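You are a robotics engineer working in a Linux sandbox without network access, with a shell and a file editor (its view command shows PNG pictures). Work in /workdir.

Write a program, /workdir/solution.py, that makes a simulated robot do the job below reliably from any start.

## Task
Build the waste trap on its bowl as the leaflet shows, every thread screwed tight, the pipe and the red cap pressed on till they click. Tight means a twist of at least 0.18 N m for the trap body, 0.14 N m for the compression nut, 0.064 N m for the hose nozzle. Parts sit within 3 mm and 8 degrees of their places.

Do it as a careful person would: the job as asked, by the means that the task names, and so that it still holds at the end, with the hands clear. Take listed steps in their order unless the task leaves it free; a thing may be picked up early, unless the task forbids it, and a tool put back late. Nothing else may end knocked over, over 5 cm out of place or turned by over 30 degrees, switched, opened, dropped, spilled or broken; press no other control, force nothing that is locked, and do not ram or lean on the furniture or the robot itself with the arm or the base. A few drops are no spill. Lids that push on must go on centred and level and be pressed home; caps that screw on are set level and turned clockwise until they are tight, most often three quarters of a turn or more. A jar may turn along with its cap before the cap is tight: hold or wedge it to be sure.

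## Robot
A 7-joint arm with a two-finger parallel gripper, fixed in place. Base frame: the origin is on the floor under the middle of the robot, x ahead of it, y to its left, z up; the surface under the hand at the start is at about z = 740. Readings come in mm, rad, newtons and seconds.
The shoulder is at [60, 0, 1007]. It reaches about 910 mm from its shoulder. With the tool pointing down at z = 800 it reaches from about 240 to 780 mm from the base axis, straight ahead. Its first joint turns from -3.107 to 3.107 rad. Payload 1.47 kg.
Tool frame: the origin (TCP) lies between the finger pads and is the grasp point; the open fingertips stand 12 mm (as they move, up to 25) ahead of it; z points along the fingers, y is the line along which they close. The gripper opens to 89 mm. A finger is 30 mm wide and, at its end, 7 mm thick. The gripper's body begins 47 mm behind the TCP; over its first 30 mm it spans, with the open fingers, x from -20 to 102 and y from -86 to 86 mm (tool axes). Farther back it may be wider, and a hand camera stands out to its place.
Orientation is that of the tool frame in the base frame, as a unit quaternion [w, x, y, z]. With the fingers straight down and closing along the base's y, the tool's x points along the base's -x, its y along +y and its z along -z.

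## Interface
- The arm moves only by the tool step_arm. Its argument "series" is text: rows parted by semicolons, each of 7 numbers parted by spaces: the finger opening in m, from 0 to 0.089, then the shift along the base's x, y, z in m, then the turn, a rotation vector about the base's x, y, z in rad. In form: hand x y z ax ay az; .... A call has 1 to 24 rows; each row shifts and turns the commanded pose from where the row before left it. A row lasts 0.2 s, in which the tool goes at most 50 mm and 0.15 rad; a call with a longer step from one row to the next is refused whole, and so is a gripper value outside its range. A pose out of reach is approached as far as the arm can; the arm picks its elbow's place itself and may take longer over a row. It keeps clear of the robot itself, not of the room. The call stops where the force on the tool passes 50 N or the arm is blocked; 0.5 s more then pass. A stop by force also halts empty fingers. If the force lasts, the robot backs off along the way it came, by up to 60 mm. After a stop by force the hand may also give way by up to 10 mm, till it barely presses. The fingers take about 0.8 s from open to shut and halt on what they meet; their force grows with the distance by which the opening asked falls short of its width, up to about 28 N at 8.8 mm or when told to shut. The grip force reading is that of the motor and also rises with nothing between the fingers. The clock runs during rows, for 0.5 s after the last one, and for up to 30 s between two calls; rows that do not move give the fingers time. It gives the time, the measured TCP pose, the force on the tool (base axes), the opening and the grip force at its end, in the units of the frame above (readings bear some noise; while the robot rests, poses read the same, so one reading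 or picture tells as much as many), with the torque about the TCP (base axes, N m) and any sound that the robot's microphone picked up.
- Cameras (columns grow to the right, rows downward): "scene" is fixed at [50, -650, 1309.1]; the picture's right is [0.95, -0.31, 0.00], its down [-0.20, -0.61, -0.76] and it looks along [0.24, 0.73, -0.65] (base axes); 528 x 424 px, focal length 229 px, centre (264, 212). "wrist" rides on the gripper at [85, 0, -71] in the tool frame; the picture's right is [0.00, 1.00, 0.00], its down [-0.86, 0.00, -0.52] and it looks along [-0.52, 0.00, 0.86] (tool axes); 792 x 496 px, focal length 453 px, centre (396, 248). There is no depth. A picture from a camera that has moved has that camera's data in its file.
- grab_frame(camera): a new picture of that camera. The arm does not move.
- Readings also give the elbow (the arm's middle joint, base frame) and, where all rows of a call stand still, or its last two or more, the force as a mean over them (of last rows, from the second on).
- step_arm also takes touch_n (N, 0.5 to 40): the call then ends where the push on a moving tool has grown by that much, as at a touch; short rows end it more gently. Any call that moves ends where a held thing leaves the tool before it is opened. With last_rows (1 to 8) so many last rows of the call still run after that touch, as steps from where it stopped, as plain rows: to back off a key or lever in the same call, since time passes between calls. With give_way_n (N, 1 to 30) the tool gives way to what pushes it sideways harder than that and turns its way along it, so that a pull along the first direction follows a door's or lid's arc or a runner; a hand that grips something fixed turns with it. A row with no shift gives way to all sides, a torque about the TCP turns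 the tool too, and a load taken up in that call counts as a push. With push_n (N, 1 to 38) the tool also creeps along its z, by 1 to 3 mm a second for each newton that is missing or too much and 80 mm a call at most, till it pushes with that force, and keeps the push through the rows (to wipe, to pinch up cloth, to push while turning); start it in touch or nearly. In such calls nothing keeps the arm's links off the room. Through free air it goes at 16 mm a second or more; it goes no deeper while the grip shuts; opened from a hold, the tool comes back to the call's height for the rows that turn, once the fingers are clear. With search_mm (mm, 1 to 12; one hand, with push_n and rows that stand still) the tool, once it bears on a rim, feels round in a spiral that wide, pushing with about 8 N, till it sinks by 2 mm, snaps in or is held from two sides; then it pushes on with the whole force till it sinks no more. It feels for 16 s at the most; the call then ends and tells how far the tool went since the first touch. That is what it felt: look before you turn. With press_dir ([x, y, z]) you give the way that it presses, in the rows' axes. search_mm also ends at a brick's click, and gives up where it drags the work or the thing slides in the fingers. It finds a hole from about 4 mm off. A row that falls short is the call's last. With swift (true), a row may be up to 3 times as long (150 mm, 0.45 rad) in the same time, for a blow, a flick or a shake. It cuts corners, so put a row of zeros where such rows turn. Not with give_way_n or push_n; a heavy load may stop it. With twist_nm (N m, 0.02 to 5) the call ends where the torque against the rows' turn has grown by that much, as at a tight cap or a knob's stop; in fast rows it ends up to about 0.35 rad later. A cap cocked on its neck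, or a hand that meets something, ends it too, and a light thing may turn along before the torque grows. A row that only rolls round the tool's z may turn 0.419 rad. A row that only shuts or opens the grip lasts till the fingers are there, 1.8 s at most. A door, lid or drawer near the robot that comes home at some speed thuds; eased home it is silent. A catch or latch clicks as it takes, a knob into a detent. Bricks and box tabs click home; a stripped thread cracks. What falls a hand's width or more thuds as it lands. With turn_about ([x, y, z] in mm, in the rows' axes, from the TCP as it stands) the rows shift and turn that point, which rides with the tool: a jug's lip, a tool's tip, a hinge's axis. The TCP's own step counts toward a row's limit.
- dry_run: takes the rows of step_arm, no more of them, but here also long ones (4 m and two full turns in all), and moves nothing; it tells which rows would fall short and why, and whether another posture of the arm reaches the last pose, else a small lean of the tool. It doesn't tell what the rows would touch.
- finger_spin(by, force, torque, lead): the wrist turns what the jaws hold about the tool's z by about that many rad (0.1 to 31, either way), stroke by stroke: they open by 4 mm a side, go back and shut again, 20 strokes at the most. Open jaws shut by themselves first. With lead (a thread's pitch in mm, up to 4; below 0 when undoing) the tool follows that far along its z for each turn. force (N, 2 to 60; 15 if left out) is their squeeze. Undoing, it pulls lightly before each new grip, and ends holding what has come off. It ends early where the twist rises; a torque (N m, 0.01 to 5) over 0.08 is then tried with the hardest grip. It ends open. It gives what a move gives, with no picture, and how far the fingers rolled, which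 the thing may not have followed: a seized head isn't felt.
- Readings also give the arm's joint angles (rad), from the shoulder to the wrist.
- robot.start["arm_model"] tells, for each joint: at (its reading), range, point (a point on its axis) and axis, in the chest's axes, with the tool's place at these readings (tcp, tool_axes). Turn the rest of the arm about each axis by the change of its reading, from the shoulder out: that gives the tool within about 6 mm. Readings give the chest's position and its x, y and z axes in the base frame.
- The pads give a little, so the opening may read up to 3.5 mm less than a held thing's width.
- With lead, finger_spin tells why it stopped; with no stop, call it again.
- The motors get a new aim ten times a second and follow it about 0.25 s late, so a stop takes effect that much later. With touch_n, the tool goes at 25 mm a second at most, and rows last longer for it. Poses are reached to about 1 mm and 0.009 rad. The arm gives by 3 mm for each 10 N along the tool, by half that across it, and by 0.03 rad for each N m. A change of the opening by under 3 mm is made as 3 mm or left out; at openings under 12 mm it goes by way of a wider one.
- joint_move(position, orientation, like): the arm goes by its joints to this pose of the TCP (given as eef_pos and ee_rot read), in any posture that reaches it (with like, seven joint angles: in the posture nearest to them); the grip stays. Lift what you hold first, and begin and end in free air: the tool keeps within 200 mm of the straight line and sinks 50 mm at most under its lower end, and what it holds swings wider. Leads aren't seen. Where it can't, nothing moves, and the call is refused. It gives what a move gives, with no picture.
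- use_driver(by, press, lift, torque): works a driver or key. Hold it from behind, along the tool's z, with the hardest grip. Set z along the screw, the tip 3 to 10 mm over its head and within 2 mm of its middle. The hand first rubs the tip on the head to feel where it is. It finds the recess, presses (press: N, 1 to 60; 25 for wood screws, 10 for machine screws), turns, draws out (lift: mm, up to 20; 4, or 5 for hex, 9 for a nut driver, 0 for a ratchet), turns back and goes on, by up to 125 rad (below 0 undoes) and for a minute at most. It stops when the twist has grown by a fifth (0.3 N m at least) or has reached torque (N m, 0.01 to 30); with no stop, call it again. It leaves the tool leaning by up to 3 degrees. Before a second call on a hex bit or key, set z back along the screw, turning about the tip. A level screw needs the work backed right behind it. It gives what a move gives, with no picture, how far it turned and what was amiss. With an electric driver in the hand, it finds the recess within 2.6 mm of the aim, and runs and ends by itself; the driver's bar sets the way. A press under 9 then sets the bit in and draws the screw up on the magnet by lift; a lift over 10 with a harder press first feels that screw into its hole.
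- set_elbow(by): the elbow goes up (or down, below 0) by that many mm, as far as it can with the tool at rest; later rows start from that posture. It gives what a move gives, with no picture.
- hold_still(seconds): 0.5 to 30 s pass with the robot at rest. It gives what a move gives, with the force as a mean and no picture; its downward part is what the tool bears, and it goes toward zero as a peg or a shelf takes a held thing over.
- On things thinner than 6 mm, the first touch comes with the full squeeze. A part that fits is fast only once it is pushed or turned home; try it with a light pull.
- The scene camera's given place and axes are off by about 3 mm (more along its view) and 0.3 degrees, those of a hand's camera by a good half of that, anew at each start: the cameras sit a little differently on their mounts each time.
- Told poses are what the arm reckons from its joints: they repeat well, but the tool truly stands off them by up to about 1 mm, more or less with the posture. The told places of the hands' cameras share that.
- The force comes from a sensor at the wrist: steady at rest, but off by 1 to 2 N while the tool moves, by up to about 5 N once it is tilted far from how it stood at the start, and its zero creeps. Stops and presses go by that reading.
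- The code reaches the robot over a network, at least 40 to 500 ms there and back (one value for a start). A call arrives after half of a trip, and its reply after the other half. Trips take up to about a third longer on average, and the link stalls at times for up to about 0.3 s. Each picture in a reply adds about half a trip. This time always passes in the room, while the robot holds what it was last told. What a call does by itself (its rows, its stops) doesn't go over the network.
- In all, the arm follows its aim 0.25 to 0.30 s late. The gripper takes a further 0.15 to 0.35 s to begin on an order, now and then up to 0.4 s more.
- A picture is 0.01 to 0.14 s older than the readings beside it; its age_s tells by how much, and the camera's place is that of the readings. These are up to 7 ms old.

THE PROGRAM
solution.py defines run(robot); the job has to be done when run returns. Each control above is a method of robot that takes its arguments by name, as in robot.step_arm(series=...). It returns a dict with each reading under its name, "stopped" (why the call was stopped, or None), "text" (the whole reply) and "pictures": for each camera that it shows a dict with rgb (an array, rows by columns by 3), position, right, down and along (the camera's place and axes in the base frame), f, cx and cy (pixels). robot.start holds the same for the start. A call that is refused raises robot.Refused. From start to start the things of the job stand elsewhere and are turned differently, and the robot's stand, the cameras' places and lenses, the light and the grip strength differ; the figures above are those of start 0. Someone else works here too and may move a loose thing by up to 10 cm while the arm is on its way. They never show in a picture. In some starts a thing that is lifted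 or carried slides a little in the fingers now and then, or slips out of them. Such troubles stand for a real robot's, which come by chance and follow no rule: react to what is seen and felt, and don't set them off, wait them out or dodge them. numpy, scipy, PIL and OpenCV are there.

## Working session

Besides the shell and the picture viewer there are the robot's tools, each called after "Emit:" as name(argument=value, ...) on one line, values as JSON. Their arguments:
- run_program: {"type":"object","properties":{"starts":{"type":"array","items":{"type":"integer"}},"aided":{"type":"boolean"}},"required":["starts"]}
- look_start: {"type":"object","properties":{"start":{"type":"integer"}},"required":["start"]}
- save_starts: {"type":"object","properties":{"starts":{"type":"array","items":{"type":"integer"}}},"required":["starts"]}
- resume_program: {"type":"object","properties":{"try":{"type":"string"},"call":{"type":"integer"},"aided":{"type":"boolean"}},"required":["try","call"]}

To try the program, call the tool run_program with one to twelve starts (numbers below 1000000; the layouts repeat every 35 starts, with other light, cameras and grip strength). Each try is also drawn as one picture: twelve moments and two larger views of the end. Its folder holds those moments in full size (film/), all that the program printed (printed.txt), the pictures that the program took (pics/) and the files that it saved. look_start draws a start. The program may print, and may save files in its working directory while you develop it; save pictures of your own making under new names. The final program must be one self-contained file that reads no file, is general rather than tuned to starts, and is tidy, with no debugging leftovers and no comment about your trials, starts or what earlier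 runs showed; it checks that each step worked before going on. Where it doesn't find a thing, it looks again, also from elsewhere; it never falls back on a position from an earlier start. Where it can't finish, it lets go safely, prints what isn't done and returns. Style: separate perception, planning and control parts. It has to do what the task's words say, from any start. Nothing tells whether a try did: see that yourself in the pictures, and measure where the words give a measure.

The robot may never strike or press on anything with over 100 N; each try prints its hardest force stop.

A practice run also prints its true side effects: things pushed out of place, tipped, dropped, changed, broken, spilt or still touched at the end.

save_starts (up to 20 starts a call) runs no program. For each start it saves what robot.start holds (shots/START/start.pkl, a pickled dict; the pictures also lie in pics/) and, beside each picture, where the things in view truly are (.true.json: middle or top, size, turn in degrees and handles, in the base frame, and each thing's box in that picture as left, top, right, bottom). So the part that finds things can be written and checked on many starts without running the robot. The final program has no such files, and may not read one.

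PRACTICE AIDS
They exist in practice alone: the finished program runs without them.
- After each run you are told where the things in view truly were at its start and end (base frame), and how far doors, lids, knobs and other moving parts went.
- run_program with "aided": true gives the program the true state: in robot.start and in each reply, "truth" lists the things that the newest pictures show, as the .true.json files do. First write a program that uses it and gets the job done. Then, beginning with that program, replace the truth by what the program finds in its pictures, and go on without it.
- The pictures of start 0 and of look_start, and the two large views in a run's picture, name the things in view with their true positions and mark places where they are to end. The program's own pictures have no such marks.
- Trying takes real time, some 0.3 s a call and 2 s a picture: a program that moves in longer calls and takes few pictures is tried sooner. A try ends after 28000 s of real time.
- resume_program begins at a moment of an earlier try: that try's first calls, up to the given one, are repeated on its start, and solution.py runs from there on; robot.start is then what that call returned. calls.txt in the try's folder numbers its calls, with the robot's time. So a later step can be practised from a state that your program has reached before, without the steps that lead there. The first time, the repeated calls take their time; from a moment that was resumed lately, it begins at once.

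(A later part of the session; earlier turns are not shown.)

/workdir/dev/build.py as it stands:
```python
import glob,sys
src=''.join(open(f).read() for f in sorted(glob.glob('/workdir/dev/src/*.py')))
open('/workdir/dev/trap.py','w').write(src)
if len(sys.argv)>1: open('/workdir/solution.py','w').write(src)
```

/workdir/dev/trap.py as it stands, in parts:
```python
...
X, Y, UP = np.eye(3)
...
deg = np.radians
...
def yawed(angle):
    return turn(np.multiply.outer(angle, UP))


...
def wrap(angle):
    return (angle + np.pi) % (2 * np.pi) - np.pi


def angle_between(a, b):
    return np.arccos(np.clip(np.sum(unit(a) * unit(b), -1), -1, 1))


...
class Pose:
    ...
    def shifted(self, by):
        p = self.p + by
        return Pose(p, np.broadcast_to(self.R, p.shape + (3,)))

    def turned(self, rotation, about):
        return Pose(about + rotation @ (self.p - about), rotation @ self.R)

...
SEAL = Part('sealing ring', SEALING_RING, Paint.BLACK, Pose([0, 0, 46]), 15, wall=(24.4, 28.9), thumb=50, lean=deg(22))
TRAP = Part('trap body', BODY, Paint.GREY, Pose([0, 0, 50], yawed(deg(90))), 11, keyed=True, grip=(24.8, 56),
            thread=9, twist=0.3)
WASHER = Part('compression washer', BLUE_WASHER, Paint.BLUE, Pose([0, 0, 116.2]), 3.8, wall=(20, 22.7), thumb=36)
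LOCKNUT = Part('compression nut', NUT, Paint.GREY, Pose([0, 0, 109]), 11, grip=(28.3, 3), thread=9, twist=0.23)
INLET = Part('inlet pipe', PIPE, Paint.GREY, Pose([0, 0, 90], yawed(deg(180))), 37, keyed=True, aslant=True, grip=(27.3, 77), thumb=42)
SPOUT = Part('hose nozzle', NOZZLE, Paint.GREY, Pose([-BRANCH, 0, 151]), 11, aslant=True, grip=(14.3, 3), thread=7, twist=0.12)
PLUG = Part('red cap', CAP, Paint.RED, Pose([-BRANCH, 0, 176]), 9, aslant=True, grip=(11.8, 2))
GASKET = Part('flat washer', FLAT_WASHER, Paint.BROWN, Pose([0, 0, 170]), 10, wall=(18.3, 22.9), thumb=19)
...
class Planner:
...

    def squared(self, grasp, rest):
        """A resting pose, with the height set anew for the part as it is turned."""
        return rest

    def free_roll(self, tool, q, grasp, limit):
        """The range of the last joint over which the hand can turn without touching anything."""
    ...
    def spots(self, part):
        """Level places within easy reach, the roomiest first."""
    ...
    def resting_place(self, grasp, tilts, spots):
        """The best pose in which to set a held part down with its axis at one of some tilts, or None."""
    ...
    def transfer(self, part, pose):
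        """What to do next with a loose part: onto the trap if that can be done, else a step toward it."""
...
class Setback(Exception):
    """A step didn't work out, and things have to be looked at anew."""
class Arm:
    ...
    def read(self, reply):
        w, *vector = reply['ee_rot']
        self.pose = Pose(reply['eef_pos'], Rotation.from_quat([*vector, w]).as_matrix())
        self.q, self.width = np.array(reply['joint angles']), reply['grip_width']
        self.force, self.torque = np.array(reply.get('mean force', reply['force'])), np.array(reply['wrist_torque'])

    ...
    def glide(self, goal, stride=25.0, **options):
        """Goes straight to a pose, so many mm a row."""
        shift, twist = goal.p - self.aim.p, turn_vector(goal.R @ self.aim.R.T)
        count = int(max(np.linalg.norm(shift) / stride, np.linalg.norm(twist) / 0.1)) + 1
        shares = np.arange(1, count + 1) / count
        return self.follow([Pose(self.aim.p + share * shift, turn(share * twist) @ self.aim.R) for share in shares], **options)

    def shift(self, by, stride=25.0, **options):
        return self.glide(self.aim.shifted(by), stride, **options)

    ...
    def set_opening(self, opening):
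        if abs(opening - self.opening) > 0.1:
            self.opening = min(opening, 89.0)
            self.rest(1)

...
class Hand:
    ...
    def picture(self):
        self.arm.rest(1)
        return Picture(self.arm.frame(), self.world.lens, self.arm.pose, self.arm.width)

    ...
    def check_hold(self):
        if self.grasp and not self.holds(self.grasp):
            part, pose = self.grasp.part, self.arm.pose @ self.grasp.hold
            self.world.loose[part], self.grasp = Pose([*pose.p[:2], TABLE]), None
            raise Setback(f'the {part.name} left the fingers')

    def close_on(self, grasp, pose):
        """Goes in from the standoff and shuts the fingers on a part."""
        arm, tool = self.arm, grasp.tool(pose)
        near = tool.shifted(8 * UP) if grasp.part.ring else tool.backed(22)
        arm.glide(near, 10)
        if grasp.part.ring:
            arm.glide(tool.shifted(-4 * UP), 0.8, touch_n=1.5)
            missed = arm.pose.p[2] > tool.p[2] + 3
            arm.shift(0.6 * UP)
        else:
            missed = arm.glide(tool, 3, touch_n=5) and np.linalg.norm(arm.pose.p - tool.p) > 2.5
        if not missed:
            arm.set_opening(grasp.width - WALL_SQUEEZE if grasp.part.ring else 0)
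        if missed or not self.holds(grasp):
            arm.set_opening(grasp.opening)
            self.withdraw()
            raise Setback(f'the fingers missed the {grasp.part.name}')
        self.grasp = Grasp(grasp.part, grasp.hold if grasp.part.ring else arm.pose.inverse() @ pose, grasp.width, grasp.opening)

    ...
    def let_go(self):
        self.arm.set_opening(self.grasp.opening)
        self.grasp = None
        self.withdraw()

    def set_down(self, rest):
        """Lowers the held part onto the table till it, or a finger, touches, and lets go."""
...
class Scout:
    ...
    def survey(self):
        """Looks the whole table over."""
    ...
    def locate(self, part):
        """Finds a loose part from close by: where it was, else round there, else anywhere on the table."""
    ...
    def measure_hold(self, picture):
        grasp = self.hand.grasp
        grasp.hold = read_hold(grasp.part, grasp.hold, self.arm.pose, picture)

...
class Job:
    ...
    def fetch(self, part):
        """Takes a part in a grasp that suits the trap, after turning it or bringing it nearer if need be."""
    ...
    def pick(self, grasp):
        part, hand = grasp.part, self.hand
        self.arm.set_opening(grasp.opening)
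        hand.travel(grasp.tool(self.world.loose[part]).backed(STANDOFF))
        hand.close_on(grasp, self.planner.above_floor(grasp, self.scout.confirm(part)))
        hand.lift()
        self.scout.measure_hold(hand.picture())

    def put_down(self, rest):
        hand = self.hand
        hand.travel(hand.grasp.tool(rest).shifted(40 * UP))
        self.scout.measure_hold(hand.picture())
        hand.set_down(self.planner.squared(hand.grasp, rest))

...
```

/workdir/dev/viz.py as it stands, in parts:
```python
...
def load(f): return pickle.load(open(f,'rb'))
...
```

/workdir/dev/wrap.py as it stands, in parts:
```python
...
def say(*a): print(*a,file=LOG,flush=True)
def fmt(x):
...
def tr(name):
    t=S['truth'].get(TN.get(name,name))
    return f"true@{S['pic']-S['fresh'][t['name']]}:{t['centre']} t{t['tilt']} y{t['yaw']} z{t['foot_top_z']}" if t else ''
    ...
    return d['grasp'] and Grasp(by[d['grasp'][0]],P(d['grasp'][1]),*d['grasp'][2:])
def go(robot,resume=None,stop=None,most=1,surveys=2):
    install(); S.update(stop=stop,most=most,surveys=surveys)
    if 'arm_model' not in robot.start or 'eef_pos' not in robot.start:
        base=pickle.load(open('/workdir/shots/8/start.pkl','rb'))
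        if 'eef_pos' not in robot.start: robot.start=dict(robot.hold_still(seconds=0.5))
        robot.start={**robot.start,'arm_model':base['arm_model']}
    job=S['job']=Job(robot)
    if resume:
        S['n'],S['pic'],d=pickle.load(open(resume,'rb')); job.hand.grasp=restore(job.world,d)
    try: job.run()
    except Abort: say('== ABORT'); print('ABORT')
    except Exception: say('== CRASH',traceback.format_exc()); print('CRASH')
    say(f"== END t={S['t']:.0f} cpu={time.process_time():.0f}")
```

```bash
cd /workdir; python3 - <<'E'
import re
p='dev/src/50_control.py'; s=open(p).read()
s=s.replace("""            missed = arm.pose.p[2] > tool.p[2] + 3
            arm.shift(0.6 * UP)
""","""            missed = arm.pose.p[2] > tool.p[2] + 3
""")
open(p,'w').write(s)
p='dev/src/40_plan.py'; s=open(p).read()
s=s.replace('''    def squared(self, grasp, rest):
        """A resting pose, with the height set anew for the part as it is turned."""
        return rest

''','')
open(p,'w').write(s)
p='dev/src/60_job.py'; s=open(p).read()
s=s.replace("hand.set_down(self.planner.squared(hand.grasp, rest))","hand.set_down(rest)")
open(p,'w').write(s)
p='dev/wrap.py'; s=open(p).read()
s=s.replace("def go(robot,resume=None,stop=None,most=1,surveys=2):","def go(robot,resume=None,stop=None,most=1,surveys=2,main=None):")
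s=s.replace("try: job.run()","try: main(job) if main else job.run()")
open(p,'w').write(s)
E
python3 dev/build.py
cat > solution.py <<'E'
import sys,os; sys.path.insert(0,'/workdir/dev')
import wrap,trap,traceback
from trap import *
from wrap import say,tr,fmt
START=int(os.getcwd().split('start')[-1])
def main(job):
    arm,hand,scout,planner,world=job.arm,job.hand,job.scout,job.planner,job.world
    scout.survey()
    def shake(part):
        p=arm.aim
        arm.glide(p.shifted(50*UP),45); arm.glide(p.shifted([30,30,50]).turned(yawed(0.5 if arm.q[6]>0 else -0.5),p.p),45); arm.glide(p,45)
        hand.check_hold()
    def attempt(label,f):
        try: f(); say('== RESULT',label,'ok')
        except Setback as e:
            say('== RESULT',label,'FAIL',e)
            if hand.grasp:
                arm.set_opening(hand.grasp.opening); hand.grasp=None
        except wrap.Abort: raise
        except Exception: say('== RESULT',label,'CRASH',traceback.format_exc())
    # rigid parts
    for part in (INLET,PLUG,SPOUT,TRAP,LOCKNUT):
        if part not in world.loose: say('== RESULT',part.name,'not seen'); continue
        t=planner.transfer(part,world.loose[part])
        if t is not None and t.rest is None and angle_between(t.grasp.hold.axis,-UP)<0.05 and world.loose[part].tilt<0.05: continue
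        def f():
            job.fetch(part); shake(part); scout.measure_hold(hand.picture())
            say('== FETCHED',part.name,fmt(hand.grasp),fmt(arm.pose@hand.grasp.hold),tr(part.name))
            rest=planner.resting_place(hand.grasp,[0,np.pi/2,-np.pi/2],planner.spots(part))
            if rest is None: raise Setback('no rest')
            job.put_down(rest); hand.picture(); say('== PUT',fmt(rest),tr(part.name))
        attempt(part.name,f)
    for part,leans in ((GASKET,[0,12,20]),(SEAL,[12,22,30]),(WASHER,[0])):
        leans=leans[START%3:]+leans[:START%3]
        for k,lean in enumerate(leans+[None]):
            def f():
                part.lean=deg(lean or 0)
                pose=scout.locate(part)
                onpeg=abs(pose.p[2]-766)<2.5
                say('== TRIAL',part.name,lean,'onpeg',onpeg,fmt(pose))
                t=planner.transfer(part,pose)
                if t is None: raise Setback('no grasp')
                job.pick(t.grasp); pose=world_pose[0]; w=arm.width
                shake(part); scout.measure_hold(hand.picture())
                say('== HELD',part.name,lean,'onpeg',onpeg,'w',w,arm.width,tr(part.name))
                if k<len(leans)-1 and onpeg:
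                    tool=hand.grasp.tool(pose)
                    arm.glide(tool.shifted(6*UP),8); arm.glide(tool.shifted(-1*UP),1,touch_n=1.5); world.loose[part]=pose; hand.let_go()
                else:
                    rest=planner.resting_place(hand.grasp,[0],planner.spots(part))
                    if rest is None: raise Setback('no rest')
                    job.put_down(rest)
            world_pose=[None]
            co=hand.close_on
            def close_on(g,p): world_pose[0]=p; return co(g,p)
            hand.close_on=close_on
            attempt(f'{part.name} {lean}',f)
            hand.close_on=co
def run(robot): wrap.go(robot,most=99,surveys=3,main=main)
E
```

```text
(no output)
```

Emit:
run_program(starts=[1,2,3,5,6,16,18,19,23,27,28,29], aided=true)

```text
start 1: the program crashed; ended at 0 s after 0 calls; force stops 0; side effects: none; picture: runs/029_start1/film.png
truly, at the start (base frame, mm): trap bowl stand middle [403.0, 407.0, 770.0], turned -148.0 degrees; sealing ring middle [222.0, 529.0, 768.0], turned -51.0 degrees; compression washer middle [160.0, 607.0, 769.0], turned -51.0 degrees; flat washer middle [633.0, 172.0, 768.0], turned -35.0 degrees; trap body middle [277.0, 647.0, 787.0], turned -78.0 degrees; compression nut middle [232.0, 737.0, 761.0], turned -51.0 degrees; inlet pipe middle [732.0, 217.0, 764.0], turned 83.0 degrees; hose nozzle middle [599.0, 234.0, 769.0], turned 163.0 degrees; blanking cap middle [618.0, 332.0, 758.0], turned -55.0 degrees; trap parts board middle [246.0, 612.0, 754.0], turned -51.0 degrees
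truly, at the end (base frame, mm): trap bowl stand middle [403.0, 407.0, 770.0], turned -148.0 degrees; sealing ring middle [222.0, 529.0, 768.0], turned -51.0 degrees; compression washer middle [160.0, 607.0, 769.0], turned -51.0 degrees; flat washer middle [633.0, 172.0, 768.0], turned -35.0 degrees; trap body middle [277.0, 647.0, 787.0], turned -78.0 degrees; compression nut middle [232.0, 737.0, 761.0], turned -51.0 degrees; inlet pipe middle [732.0, 217.0, 764.0], turned 83.0 degrees; hose nozzle middle [599.0, 234.0, 769.0], turned 163.0 degrees; blanking cap middle [618.0, 332.0, 758.0], turned -55.0 degrees; trap parts board middle [246.0, 612.0, 754.0], turned -51.0 degrees
Traceback (most recent call last):
  File "solution.py", line 59, in run
    def run(robot): wrap.go(robot,most=99,surveys=3,main=main)
                    ^^^^^^^
AttributeError: 'function' object has no attribute 'go'

start 2: the program crashed; ended at 0 s after 0 calls; force stops 0; side effects: none; picture: runs/029_start2/film.png
truly, at the start (base frame, mm): trap bowl stand middle [391.0, 522.0, 770.0], turned 18.0 degrees; sealing ring middle [176.0, 644.0, 768.0], turned -43.0 degrees; compression washer middle [103.0, 712.0, 769.0], turned -43.0 degrees; flat washer middle [580.0, 177.0, 768.0], turned -40.0 degrees; trap body middle [286.0, 671.0, 787.0], turned -177.0 degrees; compression nut middle [203.0, 751.0, 761.0], turned 63.0 degrees; inlet pipe middle [639.0, 263.0, 784.0], turned 126.0 degrees; hose nozzle middle [533.0, 238.0, 769.0], turned 88.0 degrees; blanking cap middle [634.0, 451.0, 746.0], turned 5.0 degrees
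truly, at the end (base frame, mm): trap bowl stand middle [391.0, 522.0, 770.0], turned 18.0 degrees; sealing ring middle [176.0, 644.0, 768.0], turned -43.0 degrees; compression washer middle [103.0, 712.0, 769.0], turned -43.0 degrees; flat washer middle [580.0, 177.0, 768.0], turned -40.0 degrees; trap body middle [286.0, 671.0, 787.0], turned -177.0 degrees; compression nut middle [203.0, 751.0, 761.0], turned 63.0 degrees; inlet pipe middle [639.0, 263.0, 784.0], turned 126.0 degrees; hose nozzle middle [533.0, 238.0, 769.0], turned 88.0 degrees; blanking cap middle [634.0, 451.0, 746.0], turned 5.0 degrees
Traceback (most recent call last):
  File "solution.py", line 59, in run
    def run(robot): wrap.go(robot,most=99,surveys=3,main=main)
                    ^^^^^^^
AttributeError: 'function' object has no attribute 'go'

start 3: the program crashed; ended at 0 s after 0 calls; force stops 0; side effects: none; picture: runs/029_start3/film.png
truly, at the start (base frame, mm): trap bowl stand middle [376.0, 473.0, 770.0], turned 138.0 degrees; sealing ring middle [171.0, 602.0, 768.0], turned -53.0 degrees; compression washer middle [110.0, 682.0, 769.0], turned -53.0 degrees; flat washer middle [607.0, 219.0, 768.0], turned -34.0 degrees; trap body middle [310.0, 670.0, 787.0], turned -179.0 degrees; compression nut middle [217.0, 775.0, 761.0], turned -132.0 degrees; inlet pipe middle [585.0, 356.0, 771.0], turned 104.0 degrees; hose nozzle middle [731.0, 211.0, 752.0], turned 61.0 degrees; blanking cap middle [532.0, 188.0, 758.0], turned -20.0 degrees; trap parts board middle [196.0, 685.0, 754.0], turned -53.0 degrees
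truly, at the end (base frame, mm): trap bowl stand middle [376.0, 473.0, 770.0], turned 138.0 degrees; sealing ring middle [171.0, 602.0, 768.0], turned -53.0 degrees; compression washer middle [110.0, 682.0, 769.0], turned -53.0 degrees; flat washer middle [607.0, 219.0, 768.0], turned -34.0 degrees; trap body middle [310.0, 670.0, 787.0], turned -179.0 degrees; compression nut middle [217.0, 775.0, 761.0], turned -132.0 degrees; inlet pipe middle [585.0, 356.0, 771.0], turned 104.0 degrees; hose nozzle middle [731.0, 211.0, 752.0], turned 61.0 degrees; blanking cap middle [532.0, 188.0, 758.0], turned -20.0 degrees; trap parts board middle [196.0, 685.0, 754.0], turned -53.0 degrees
Traceback (most recent call last):
  File "solution.py", line 59, in run
    def run(robot): wrap.go(robot,most=99,surveys=3,main=main)
                    ^^^^^^^
AttributeError: 'function' object has no attribute 'go'

start 5: the program crashed; ended at 0 s after 0 calls; force stops 0; side effects: none; picture: runs/029_start5/film.png
truly, at the start (base frame, mm): trap bowl stand middle [501.0, 392.0, 770.0], turned -168.0 degrees; sealing ring middle [273.0, 528.0, 768.0], turned -55.0 degrees; compression washer middle [215.0, 609.0, 769.0], turned -55.0 degrees; flat washer middle [717.0, 84.0, 768.0], turned -34.0 degrees; trap body middle [415.0, 577.0, 787.0], turned 49.0 degrees; compression nut middle [371.0, 729.0, 761.0], turned -34.0 degrees; inlet pipe middle [841.0, 164.0, 764.0], turned -31.0 degrees; hose nozzle middle [733.0, 161.0, 769.0], turned -123.0 degrees; blanking cap middle [517.0, 179.0, 746.0], turned -95.0 degrees
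truly, at the end (base frame, mm): trap bowl stand middle [501.0, 392.0, 770.0], turned -168.0 degrees; sealing ring middle [273.0, 528.0, 768.0], turned -55.0 degrees; compression washer middle [215.0, 609.0, 769.0], turned -55.0 degrees; flat washer middle [717.0, 84.0, 768.0], turned -34.0 degrees; trap body middle [415.0, 577.0, 787.0], turned 49.0 degrees; compression nut middle [371.0, 729.0, 761.0], turned -34.0 degrees; inlet pipe middle [841.0, 164.0, 764.0], turned -31.0 degrees; hose nozzle middle [733.0, 161.0, 769.0], turned -123.0 degrees; blanking cap middle [517.0, 179.0, 746.0], turned -95.0 degrees
Traceback (most recent call last):
  File "solution.py", line 59, in run
    def run(robot): wrap.go(robot,most=99,surveys=3,main=main)
                    ^^^^^^^
AttributeError: 'function' object has no attribute 'go'

start 6: the program crashed; ended at 0 s after 0 calls; force stops 0; side effects: none; picture: runs/029_start6/film.png
truly, at the start (base frame, mm): trap bowl stand middle [501.0, 417.0, 770.0], turned -9.0 degrees; sealing ring middle [246.0, 558.0, 768.0], turned -26.0 degrees; compression washer middle [157.0, 603.0, 769.0], turned -26.0 degrees; flat washer middle [674.0, 111.0, 768.0], turned -43.0 degrees; trap body middle [289.0, 763.0, 787.0], turned -120.0 degrees; compression nut middle [359.0, 623.0, 759.0], turned 150.0 degrees; inlet pipe middle [679.0, 239.0, 771.0], turned -38.0 degrees; hose nozzle middle [743.0, 143.0, 769.0], turned -26.0 degrees; trap parts board middle [233.0, 643.0, 754.0], turned -26.0 degrees
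truly, at the end (base frame, mm): trap bowl stand middle [501.0, 417.0, 770.0], turned -9.0 degrees; sealing ring middle [246.0, 558.0, 768.0], turned -26.0 degrees; compression washer middle [157.0, 603.0, 769.0], turned -26.0 degrees; flat washer middle [674.0, 111.0, 768.0], turned -43.0 degrees; trap body middle [289.0, 763.0, 787.0], turned -120.0 degrees; compression nut middle [359.0, 623.0, 759.0], turned 150.0 degrees; inlet pipe middle [679.0, 239.0, 771.0], turned -38.0 degrees; hose nozzle middle [743.0, 143.0, 769.0], turned -26.0 degrees; trap parts board middle [233.0, 643.0, 754.0], turned -26.0 degrees
Traceback (most recent call last):
  File "solution.py", line 59, in run
    def run(robot): wrap.go(robot,most=99,surveys=3,main=main)
                    ^^^^^^^
AttributeError: 'function' object has no attribute 'go'

start 16: the program crashed; ended at 0 s after 0 calls; force stops 0; side effects: none; picture: runs/029_start16/film.png
truly, at the start (base frame, mm): trap bowl stand middle [315.0, 396.0, 770.0], turned 156.0 degrees; flat washer middle [575.0, 174.0, 768.0], turned -41.0 degrees; trap body middle [347.0, 674.0, 784.0], turned 18.0 degrees; compression nut middle [137.0, 811.0, 758.0], turned 4.0 degrees; inlet pipe middle [625.0, 310.0, 797.0], turned -41.0 degrees; hose nozzle middle [682.0, 214.0, 769.0], turned 41.0 degrees; blanking cap middle [478.0, 300.0, 758.0], turned 80.0 degrees; inlet parts board middle [577.0, 267.0, 759.0], turned -41.0 degrees
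truly, at the end (base frame, mm): trap bowl stand middle [315.0, 396.0, 770.0], turned 156.0 degrees; flat washer middle [575.0, 174.0, 768.0], turned -41.0 degrees; trap body middle [347.0, 674.0, 784.0], turned 18.0 degrees; compression nut middle [137.0, 811.0, 758.0], turned 4.0 degrees; inlet pipe middle [625.0, 310.0, 797.0], turned -41.0 degrees; hose nozzle middle [682.0, 214.0, 769.0], turned 41.0 degrees; blanking cap middle [478.0, 300.0, 758.0], turned 80.0 degrees; inlet parts board middle [577.0, 267.0, 759.0], turned -41.0 degrees
Traceback (most recent call last):
  File "solution.py", line 59, in run
    def run(robot): wrap.go(robot,most=99,surveys=3,main=main)
                    ^^^^^^^
AttributeError: 'function' object has no attribute 'go'

start 18: the program crashed; ended at 0 s after 0 calls; force stops 0; side effects: none; picture: runs/029_start18/film.png
truly, at the start (base frame, mm): trap bowl stand middle [358.0, 313.0, 770.0], turned 43.0 degrees; sealing ring middle [134.0, 472.0, 768.0], turned -37.0 degrees; compression washer middle [53.0, 532.0, 769.0], turned -37.0 degrees; flat washer middle [581.0, 46.0, 768.0], turned -29.0 degrees; trap body middle [237.0, 575.0, 787.0], turned 37.0 degrees; compression nut middle [82.0, 416.0, 759.0], turned 58.0 degrees; inlet pipe middle [714.0, 141.0, 764.0], turned -43.0 degrees; hose nozzle middle [665.0, -31.0, 753.0], turned -109.0 degrees; blanking cap middle [543.0, 156.0, 758.0], turned 154.0 degrees; trap leaflet middle [562.0, 534.0, 873.0], turned -45.0 degrees; inlet parts board middle [563.0, 137.0, 759.0], turned -29.0 degrees; trap parts board middle [135.0, 558.0, 754.0], turned -37.0 degrees
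truly, at the end (base frame, mm): trap bowl stand middle [358.0, 313.0, 770.0], turned 43.0 degrees; sealing ring middle [134.0, 472.0, 768.0], turned -37.0 degrees; compression washer middle [53.0, 532.0, 769.0], turned -37.0 degrees; flat washer middle [581.0, 46.0, 768.0], turned -29.0 degrees; trap body middle [237.0, 575.0, 787.0], turned 37.0 degrees; compression nut middle [82.0, 416.0, 759.0], turned 58.0 degrees; inlet pipe middle [714.0, 141.0, 764.0], turned -43.0 degrees; hose nozzle middle [665.0, -31.0, 753.0], turned -109.0 degrees; blanking cap middle [543.0, 156.0, 758.0], turned 154.0 degrees; trap leaflet middle [562.0, 534.0, 873.0], turned -45.0 degrees; inlet parts board middle [563.0, 137.0, 759.0], turned -29.0 degrees; trap parts board middle [135.0, 558.0, 754.0], turned -37.0 degrees
Traceback (most recent call last):
  File "solution.py", line 59, in run
    def run(robot): wrap.go(robot,most=99,surveys=3,main=main)
                    ^^^^^^^
AttributeError: 'function' object has no attribute 'go'

start 19: the program crashed; ended at 0 s after 0 calls; force stops 0; side effects: none; picture: runs/029_start19/film.png
truly, at the start (base frame, mm): trap bowl stand middle [496.0, 142.0, 770.0], turned 64.0 degrees; sealing ring middle [540.0, 353.0, 768.0], turned -82.0 degrees; compression washer middle [526.0, 452.0, 769.0], turned -82.0 degrees; flat washer middle [536.0, -217.0, 768.0], turned -71.0 degrees; trap body middle [687.0, 522.0, 787.0], turned -55.0 degrees; compression nut middle [447.0, 451.0, 758.0], turned -122.0 degrees; inlet pipe middle [622.0, -135.0, 774.0], turned -141.0 degrees; hose nozzle middle [584.0, -310.0, 753.0], turned 10.0 degrees; blanking cap middle [570.0, -102.0, 759.0], turned 144.0 degrees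; inlet parts board middle [582.0, -137.0, 759.0], turned -71.0 degrees
truly, at the end (base frame, mm): trap bowl stand middle [496.0, 142.0, 770.0], turned 64.0 degrees; sealing ring middle [540.0, 353.0, 768.0], turned -82.0 degrees; compression washer middle [526.0, 452.0, 769.0], turned -82.0 degrees; flat washer middle [536.0, -217.0, 768.0], turned -71.0 degrees; trap body middle [687.0, 522.0, 787.0], turned -55.0 degrees; compression nut middle [447.0, 451.0, 758.0], turned -122.0 degrees; inlet pipe middle [622.0, -135.0, 774.0], turned -141.0 degrees; hose nozzle middle [584.0, -310.0, 753.0], turned 10.0 degrees; blanking cap middle [570.0, -102.0, 759.0], turned 144.0 degrees; inlet parts board middle [582.0, -137.0, 759.0], turned -71.0 degrees
Traceback (most recent call last):
  File "solution.py", line 59, in run
    def run(robot): wrap.go(robot,most=99,surveys=3,main=main)
                    ^^^^^^^
AttributeError: 'function' object has no attribute 'go'

start 23: the program crashed; ended at 0 s after 0 calls; force stops 0; side effects: none; picture: runs/029_start23/film.png
truly, at the start (base frame, mm): trap bowl stand middle [398.0, 427.0, 770.0], turned -158.0 degrees; sealing ring middle [150.0, 615.0, 768.0], turned -60.0 degrees; compression washer middle [101.0, 702.0, 769.0], turned -60.0 degrees; flat washer middle [600.0, 164.0, 768.0], turned -56.0 degrees; trap body middle [295.0, 694.0, 787.0], turned 81.0 degrees; compression nut middle [230.0, 810.0, 761.0], turned 139.0 degrees; inlet pipe middle [669.0, 225.0, 784.0], turned 8.0 degrees; hose nozzle middle [561.0, 222.0, 769.0], turned -56.0 degrees; blanking cap middle [618.0, 442.0, 746.0], turned -36.0 degrees; inlet parts board middle [625.0, 253.0, 759.0], turned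 -56.0 degrees
truly, at the end (base frame, mm): trap bowl stand middle [398.0, 427.0, 770.0], turned -158.0 degrees; sealing ring middle [150.0, 615.0, 768.0], turned -60.0 degrees; compression washer middle [101.0, 702.0, 769.0], turned -60.0 degrees; flat washer middle [600.0, 164.0, 768.0], turned -56.0 degrees; trap body middle [295.0, 694.0, 787.0], turned 81.0 degrees; compression nut middle [230.0, 810.0, 761.0], turned 139.0 degrees; inlet pipe middle [669.0, 225.0, 784.0], turned 8.0 degrees; hose nozzle middle [561.0, 222.0, 769.0], turned -56.0 degrees; blanking cap middle [618.0, 442.0, 746.0], turned -36.0 degrees; inlet parts board middle [625.0, 253.0, 759.0], turned -56.0 degrees
Traceback (most recent call last):
  File "solution.py", line 59, in run
    def run(robot): wrap.go(robot,most=99,surveys=3,main=main)
                    ^^^^^^^
AttributeError: 'function' object has no attribute 'go'

start 27: the program crashed; ended at 0 s after 0 calls; force stops 0; side effects: none; picture: runs/029_start27/film.png
truly, at the start (base frame, mm): trap bowl stand middle [417.0, 386.0, 770.0], turned 115.0 degrees; sealing ring middle [244.0, 525.0, 768.0], turned -34.0 degrees; compression washer middle [161.0, 581.0, 769.0], turned -34.0 degrees; flat washer middle [621.0, 102.0, 768.0], turned -39.0 degrees; trap body middle [372.0, 569.0, 785.0], turned -4.0 degrees; compression nut middle [94.0, 538.0, 760.0], turned 136.0 degrees; inlet pipe middle [737.0, 155.0, 764.0], turned 65.0 degrees; hose nozzle middle [630.0, 227.0, 769.0], turned 35.0 degrees; blanking cap middle [472.0, 269.0, 746.0], turned -88.0 degrees; trap parts board middle [242.0, 611.0, 754.0], turned -34.0 degrees
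truly, at the end (base frame, mm): trap bowl stand middle [417.0, 386.0, 770.0], turned 115.0 degrees; sealing ring middle [244.0, 525.0, 768.0], turned -34.0 degrees; compression washer middle [161.0, 581.0, 769.0], turned -34.0 degrees; flat washer middle [621.0, 102.0, 768.0], turned -39.0 degrees; trap body middle [372.0, 569.0, 785.0], turned -4.0 degrees; compression nut middle [94.0, 538.0, 760.0], turned 136.0 degrees; inlet pipe middle [737.0, 155.0, 764.0], turned 65.0 degrees; hose nozzle middle [630.0, 227.0, 769.0], turned 35.0 degrees; blanking cap middle [472.0, 269.0, 746.0], turned -88.0 degrees; trap parts board middle [242.0, 611.0, 754.0], turned -34.0 degrees
Traceback (most recent call last):
  File "solution.py", line 59, in run
    def run(robot): wrap.go(robot,most=99,surveys=3,main=main)
                    ^^^^^^^
AttributeError: 'function' object has no attribute 'go'

start 28: the program crashed; ended at 0 s after 0 calls; force stops 0; side effects: none; picture: runs/029_start28/film.png
truly, at the start (base frame, mm): trap bowl stand middle [430.0, 470.0, 770.0], turned 154.0 degrees; sealing ring middle [246.0, 567.0, 768.0], turned -38.0 degrees; compression washer middle [167.0, 628.0, 769.0], turned -38.0 degrees; flat washer middle [617.0, 133.0, 768.0], turned -42.0 degrees; trap body middle [392.0, 799.0, 767.0], turned -42.0 degrees; compression nut middle [185.0, 512.0, 758.0], turned 28.0 degrees; inlet pipe middle [774.0, 177.0, 763.0], turned 67.0 degrees; hose nozzle middle [653.0, 277.0, 769.0], turned -175.0 degrees; blanking cap middle [594.0, 424.0, 746.0], turned -7.0 degrees
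truly, at the end (base frame, mm): trap bowl stand middle [430.0, 470.0, 770.0], turned 154.0 degrees; sealing ring middle [246.0, 567.0, 768.0], turned -38.0 degrees; compression washer middle [167.0, 628.0, 769.0], turned -38.0 degrees; flat washer middle [617.0, 133.0, 768.0], turned -42.0 degrees; trap body middle [392.0, 799.0, 767.0], turned -42.0 degrees; compression nut middle [185.0, 512.0, 758.0], turned 28.0 degrees; inlet pipe middle [774.0, 177.0, 763.0], turned 67.0 degrees; hose nozzle middle [653.0, 277.0, 769.0], turned -175.0 degrees; blanking cap middle [594.0, 424.0, 746.0], turned -7.0 degrees
Traceback (most recent call last):
  File "solution.py", line 59, in run
    def run(robot): wrap.go(robot,most=99,surveys=3,main=main)
                    ^^^^^^^
AttributeError: 'function' object has no attribute 'go'

start 29: the program crashed; ended at 0 s after 0 calls; force stops 0; side effects: none; picture: runs/029_start29/film.png
truly, at the start (base frame, mm): trap bowl stand middle [309.0, 356.0, 770.0], turned -152.0 degrees; sealing ring middle [127.0, 512.0, 768.0], turned -48.0 degrees; compression washer middle [60.0, 586.0, 769.0], turned -48.0 degrees; flat washer middle [539.0, 100.0, 768.0], turned -45.0 degrees; trap body middle [285.0, 479.0, 767.0], turned 154.0 degrees; compression nut middle [100.0, 723.0, 758.0], turned 66.0 degrees; inlet pipe middle [615.0, 182.0, 779.0], turned 177.0 degrees; hose nozzle middle [626.0, 85.0, 757.0], turned -87.0 degrees; blanking cap middle [513.0, 73.0, 758.0], turned -59.0 degrees; inlet parts board middle [546.0, 192.0, 759.0], turned -45.0 degrees
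truly, at the end (base frame, mm): trap bowl stand middle [309.0, 356.0, 770.0], turned -152.0 degrees; sealing ring middle [127.0, 512.0, 768.0], turned -48.0 degrees; compression washer middle [60.0, 586.0, 769.0], turned -48.0 degrees; flat washer middle [539.0, 100.0, 768.0], turned -45.0 degrees; trap body middle [285.0, 479.0, 767.0], turned 154.0 degrees; compression nut middle [100.0, 723.0, 758.0], turned 66.0 degrees; inlet pipe middle [615.0, 182.0, 779.0], turned 177.0 degrees; hose nozzle middle [626.0, 85.0, 757.0], turned -87.0 degrees; blanking cap middle [513.0, 73.0, 758.0], turned -59.0 degrees; inlet parts board middle [546.0, 192.0, 759.0], turned -45.0 degrees
Traceback (most recent call last):
  File "solution.py", line 59, in run
    def run(robot): wrap.go(robot,most=99,surveys=3,main=main)
                    ^^^^^^^
AttributeError: 'function' object has no attribute 'go'
```

```bash
cd /workdir; sed -i 's/^import wrap,trap,traceback/import wrap as dev,trap,traceback/; s/wrap\.Abort/dev.Abort/; s/wrap\.go(/dev.go(/' solution.py
cat > dev/smoke.py <<'E'
"""runs solution.py against a stub that replays nothing: only catches start-up errors"""
import os,sys,pickle,runpy,shutil,traceback
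os.makedirs('/tmp/smoke_start8',exist_ok=True); os.chdir('/tmp/smoke_start8')
for f in os.listdir('.'): os.remove(f)
class Done(BaseException): pass
class R:
    class Refused(Exception): pass
    start=pickle.load(open('/workdir/shots/8/start.pkl','rb')); n=0
    def __getattr__(self,name):
        def f(**k):
            R.n+=1
            if R.n>4: raise Done
            return dict(R.start,stopped=None,text='')
        return f
try: runpy.run_path('/workdir/solution.py')['run'](R())
except Done: print('smoke ok')
if os.path.exists('log.txt'): print(open('log.txt').read()[-600:])
E
python3 dev/smoke.py; python3 -m pyflakes dev/trap.py 2>&1 | head
```

```text
smoke ok
== survey() #0 t=0
#1 step_1  p=[ 409.   343.5 1078.5] tl=0.0 j7=-2.36 F=[0. 0. 0.] T=[0.0, 0.0, 0.0] w=88.7/89 ff=0.1 ['']
#2 joint  p=[ 409.   343.5 1078.5] tl=0.0 j7=-2.36 F=[0. 0. 0.] T=[0.0, 0.0, 0.0] w=88.7/89 ff=0.1 ['']
#3 step_1  p=[ 409.   343.5 1078.5] tl=0.0 j7=-2.36 F=[0. 0. 0.] T=[0.0, 0.0, 0.0] w=88.7/89 ff=0.1 ['']
python3.13: No module named pyflakes
```

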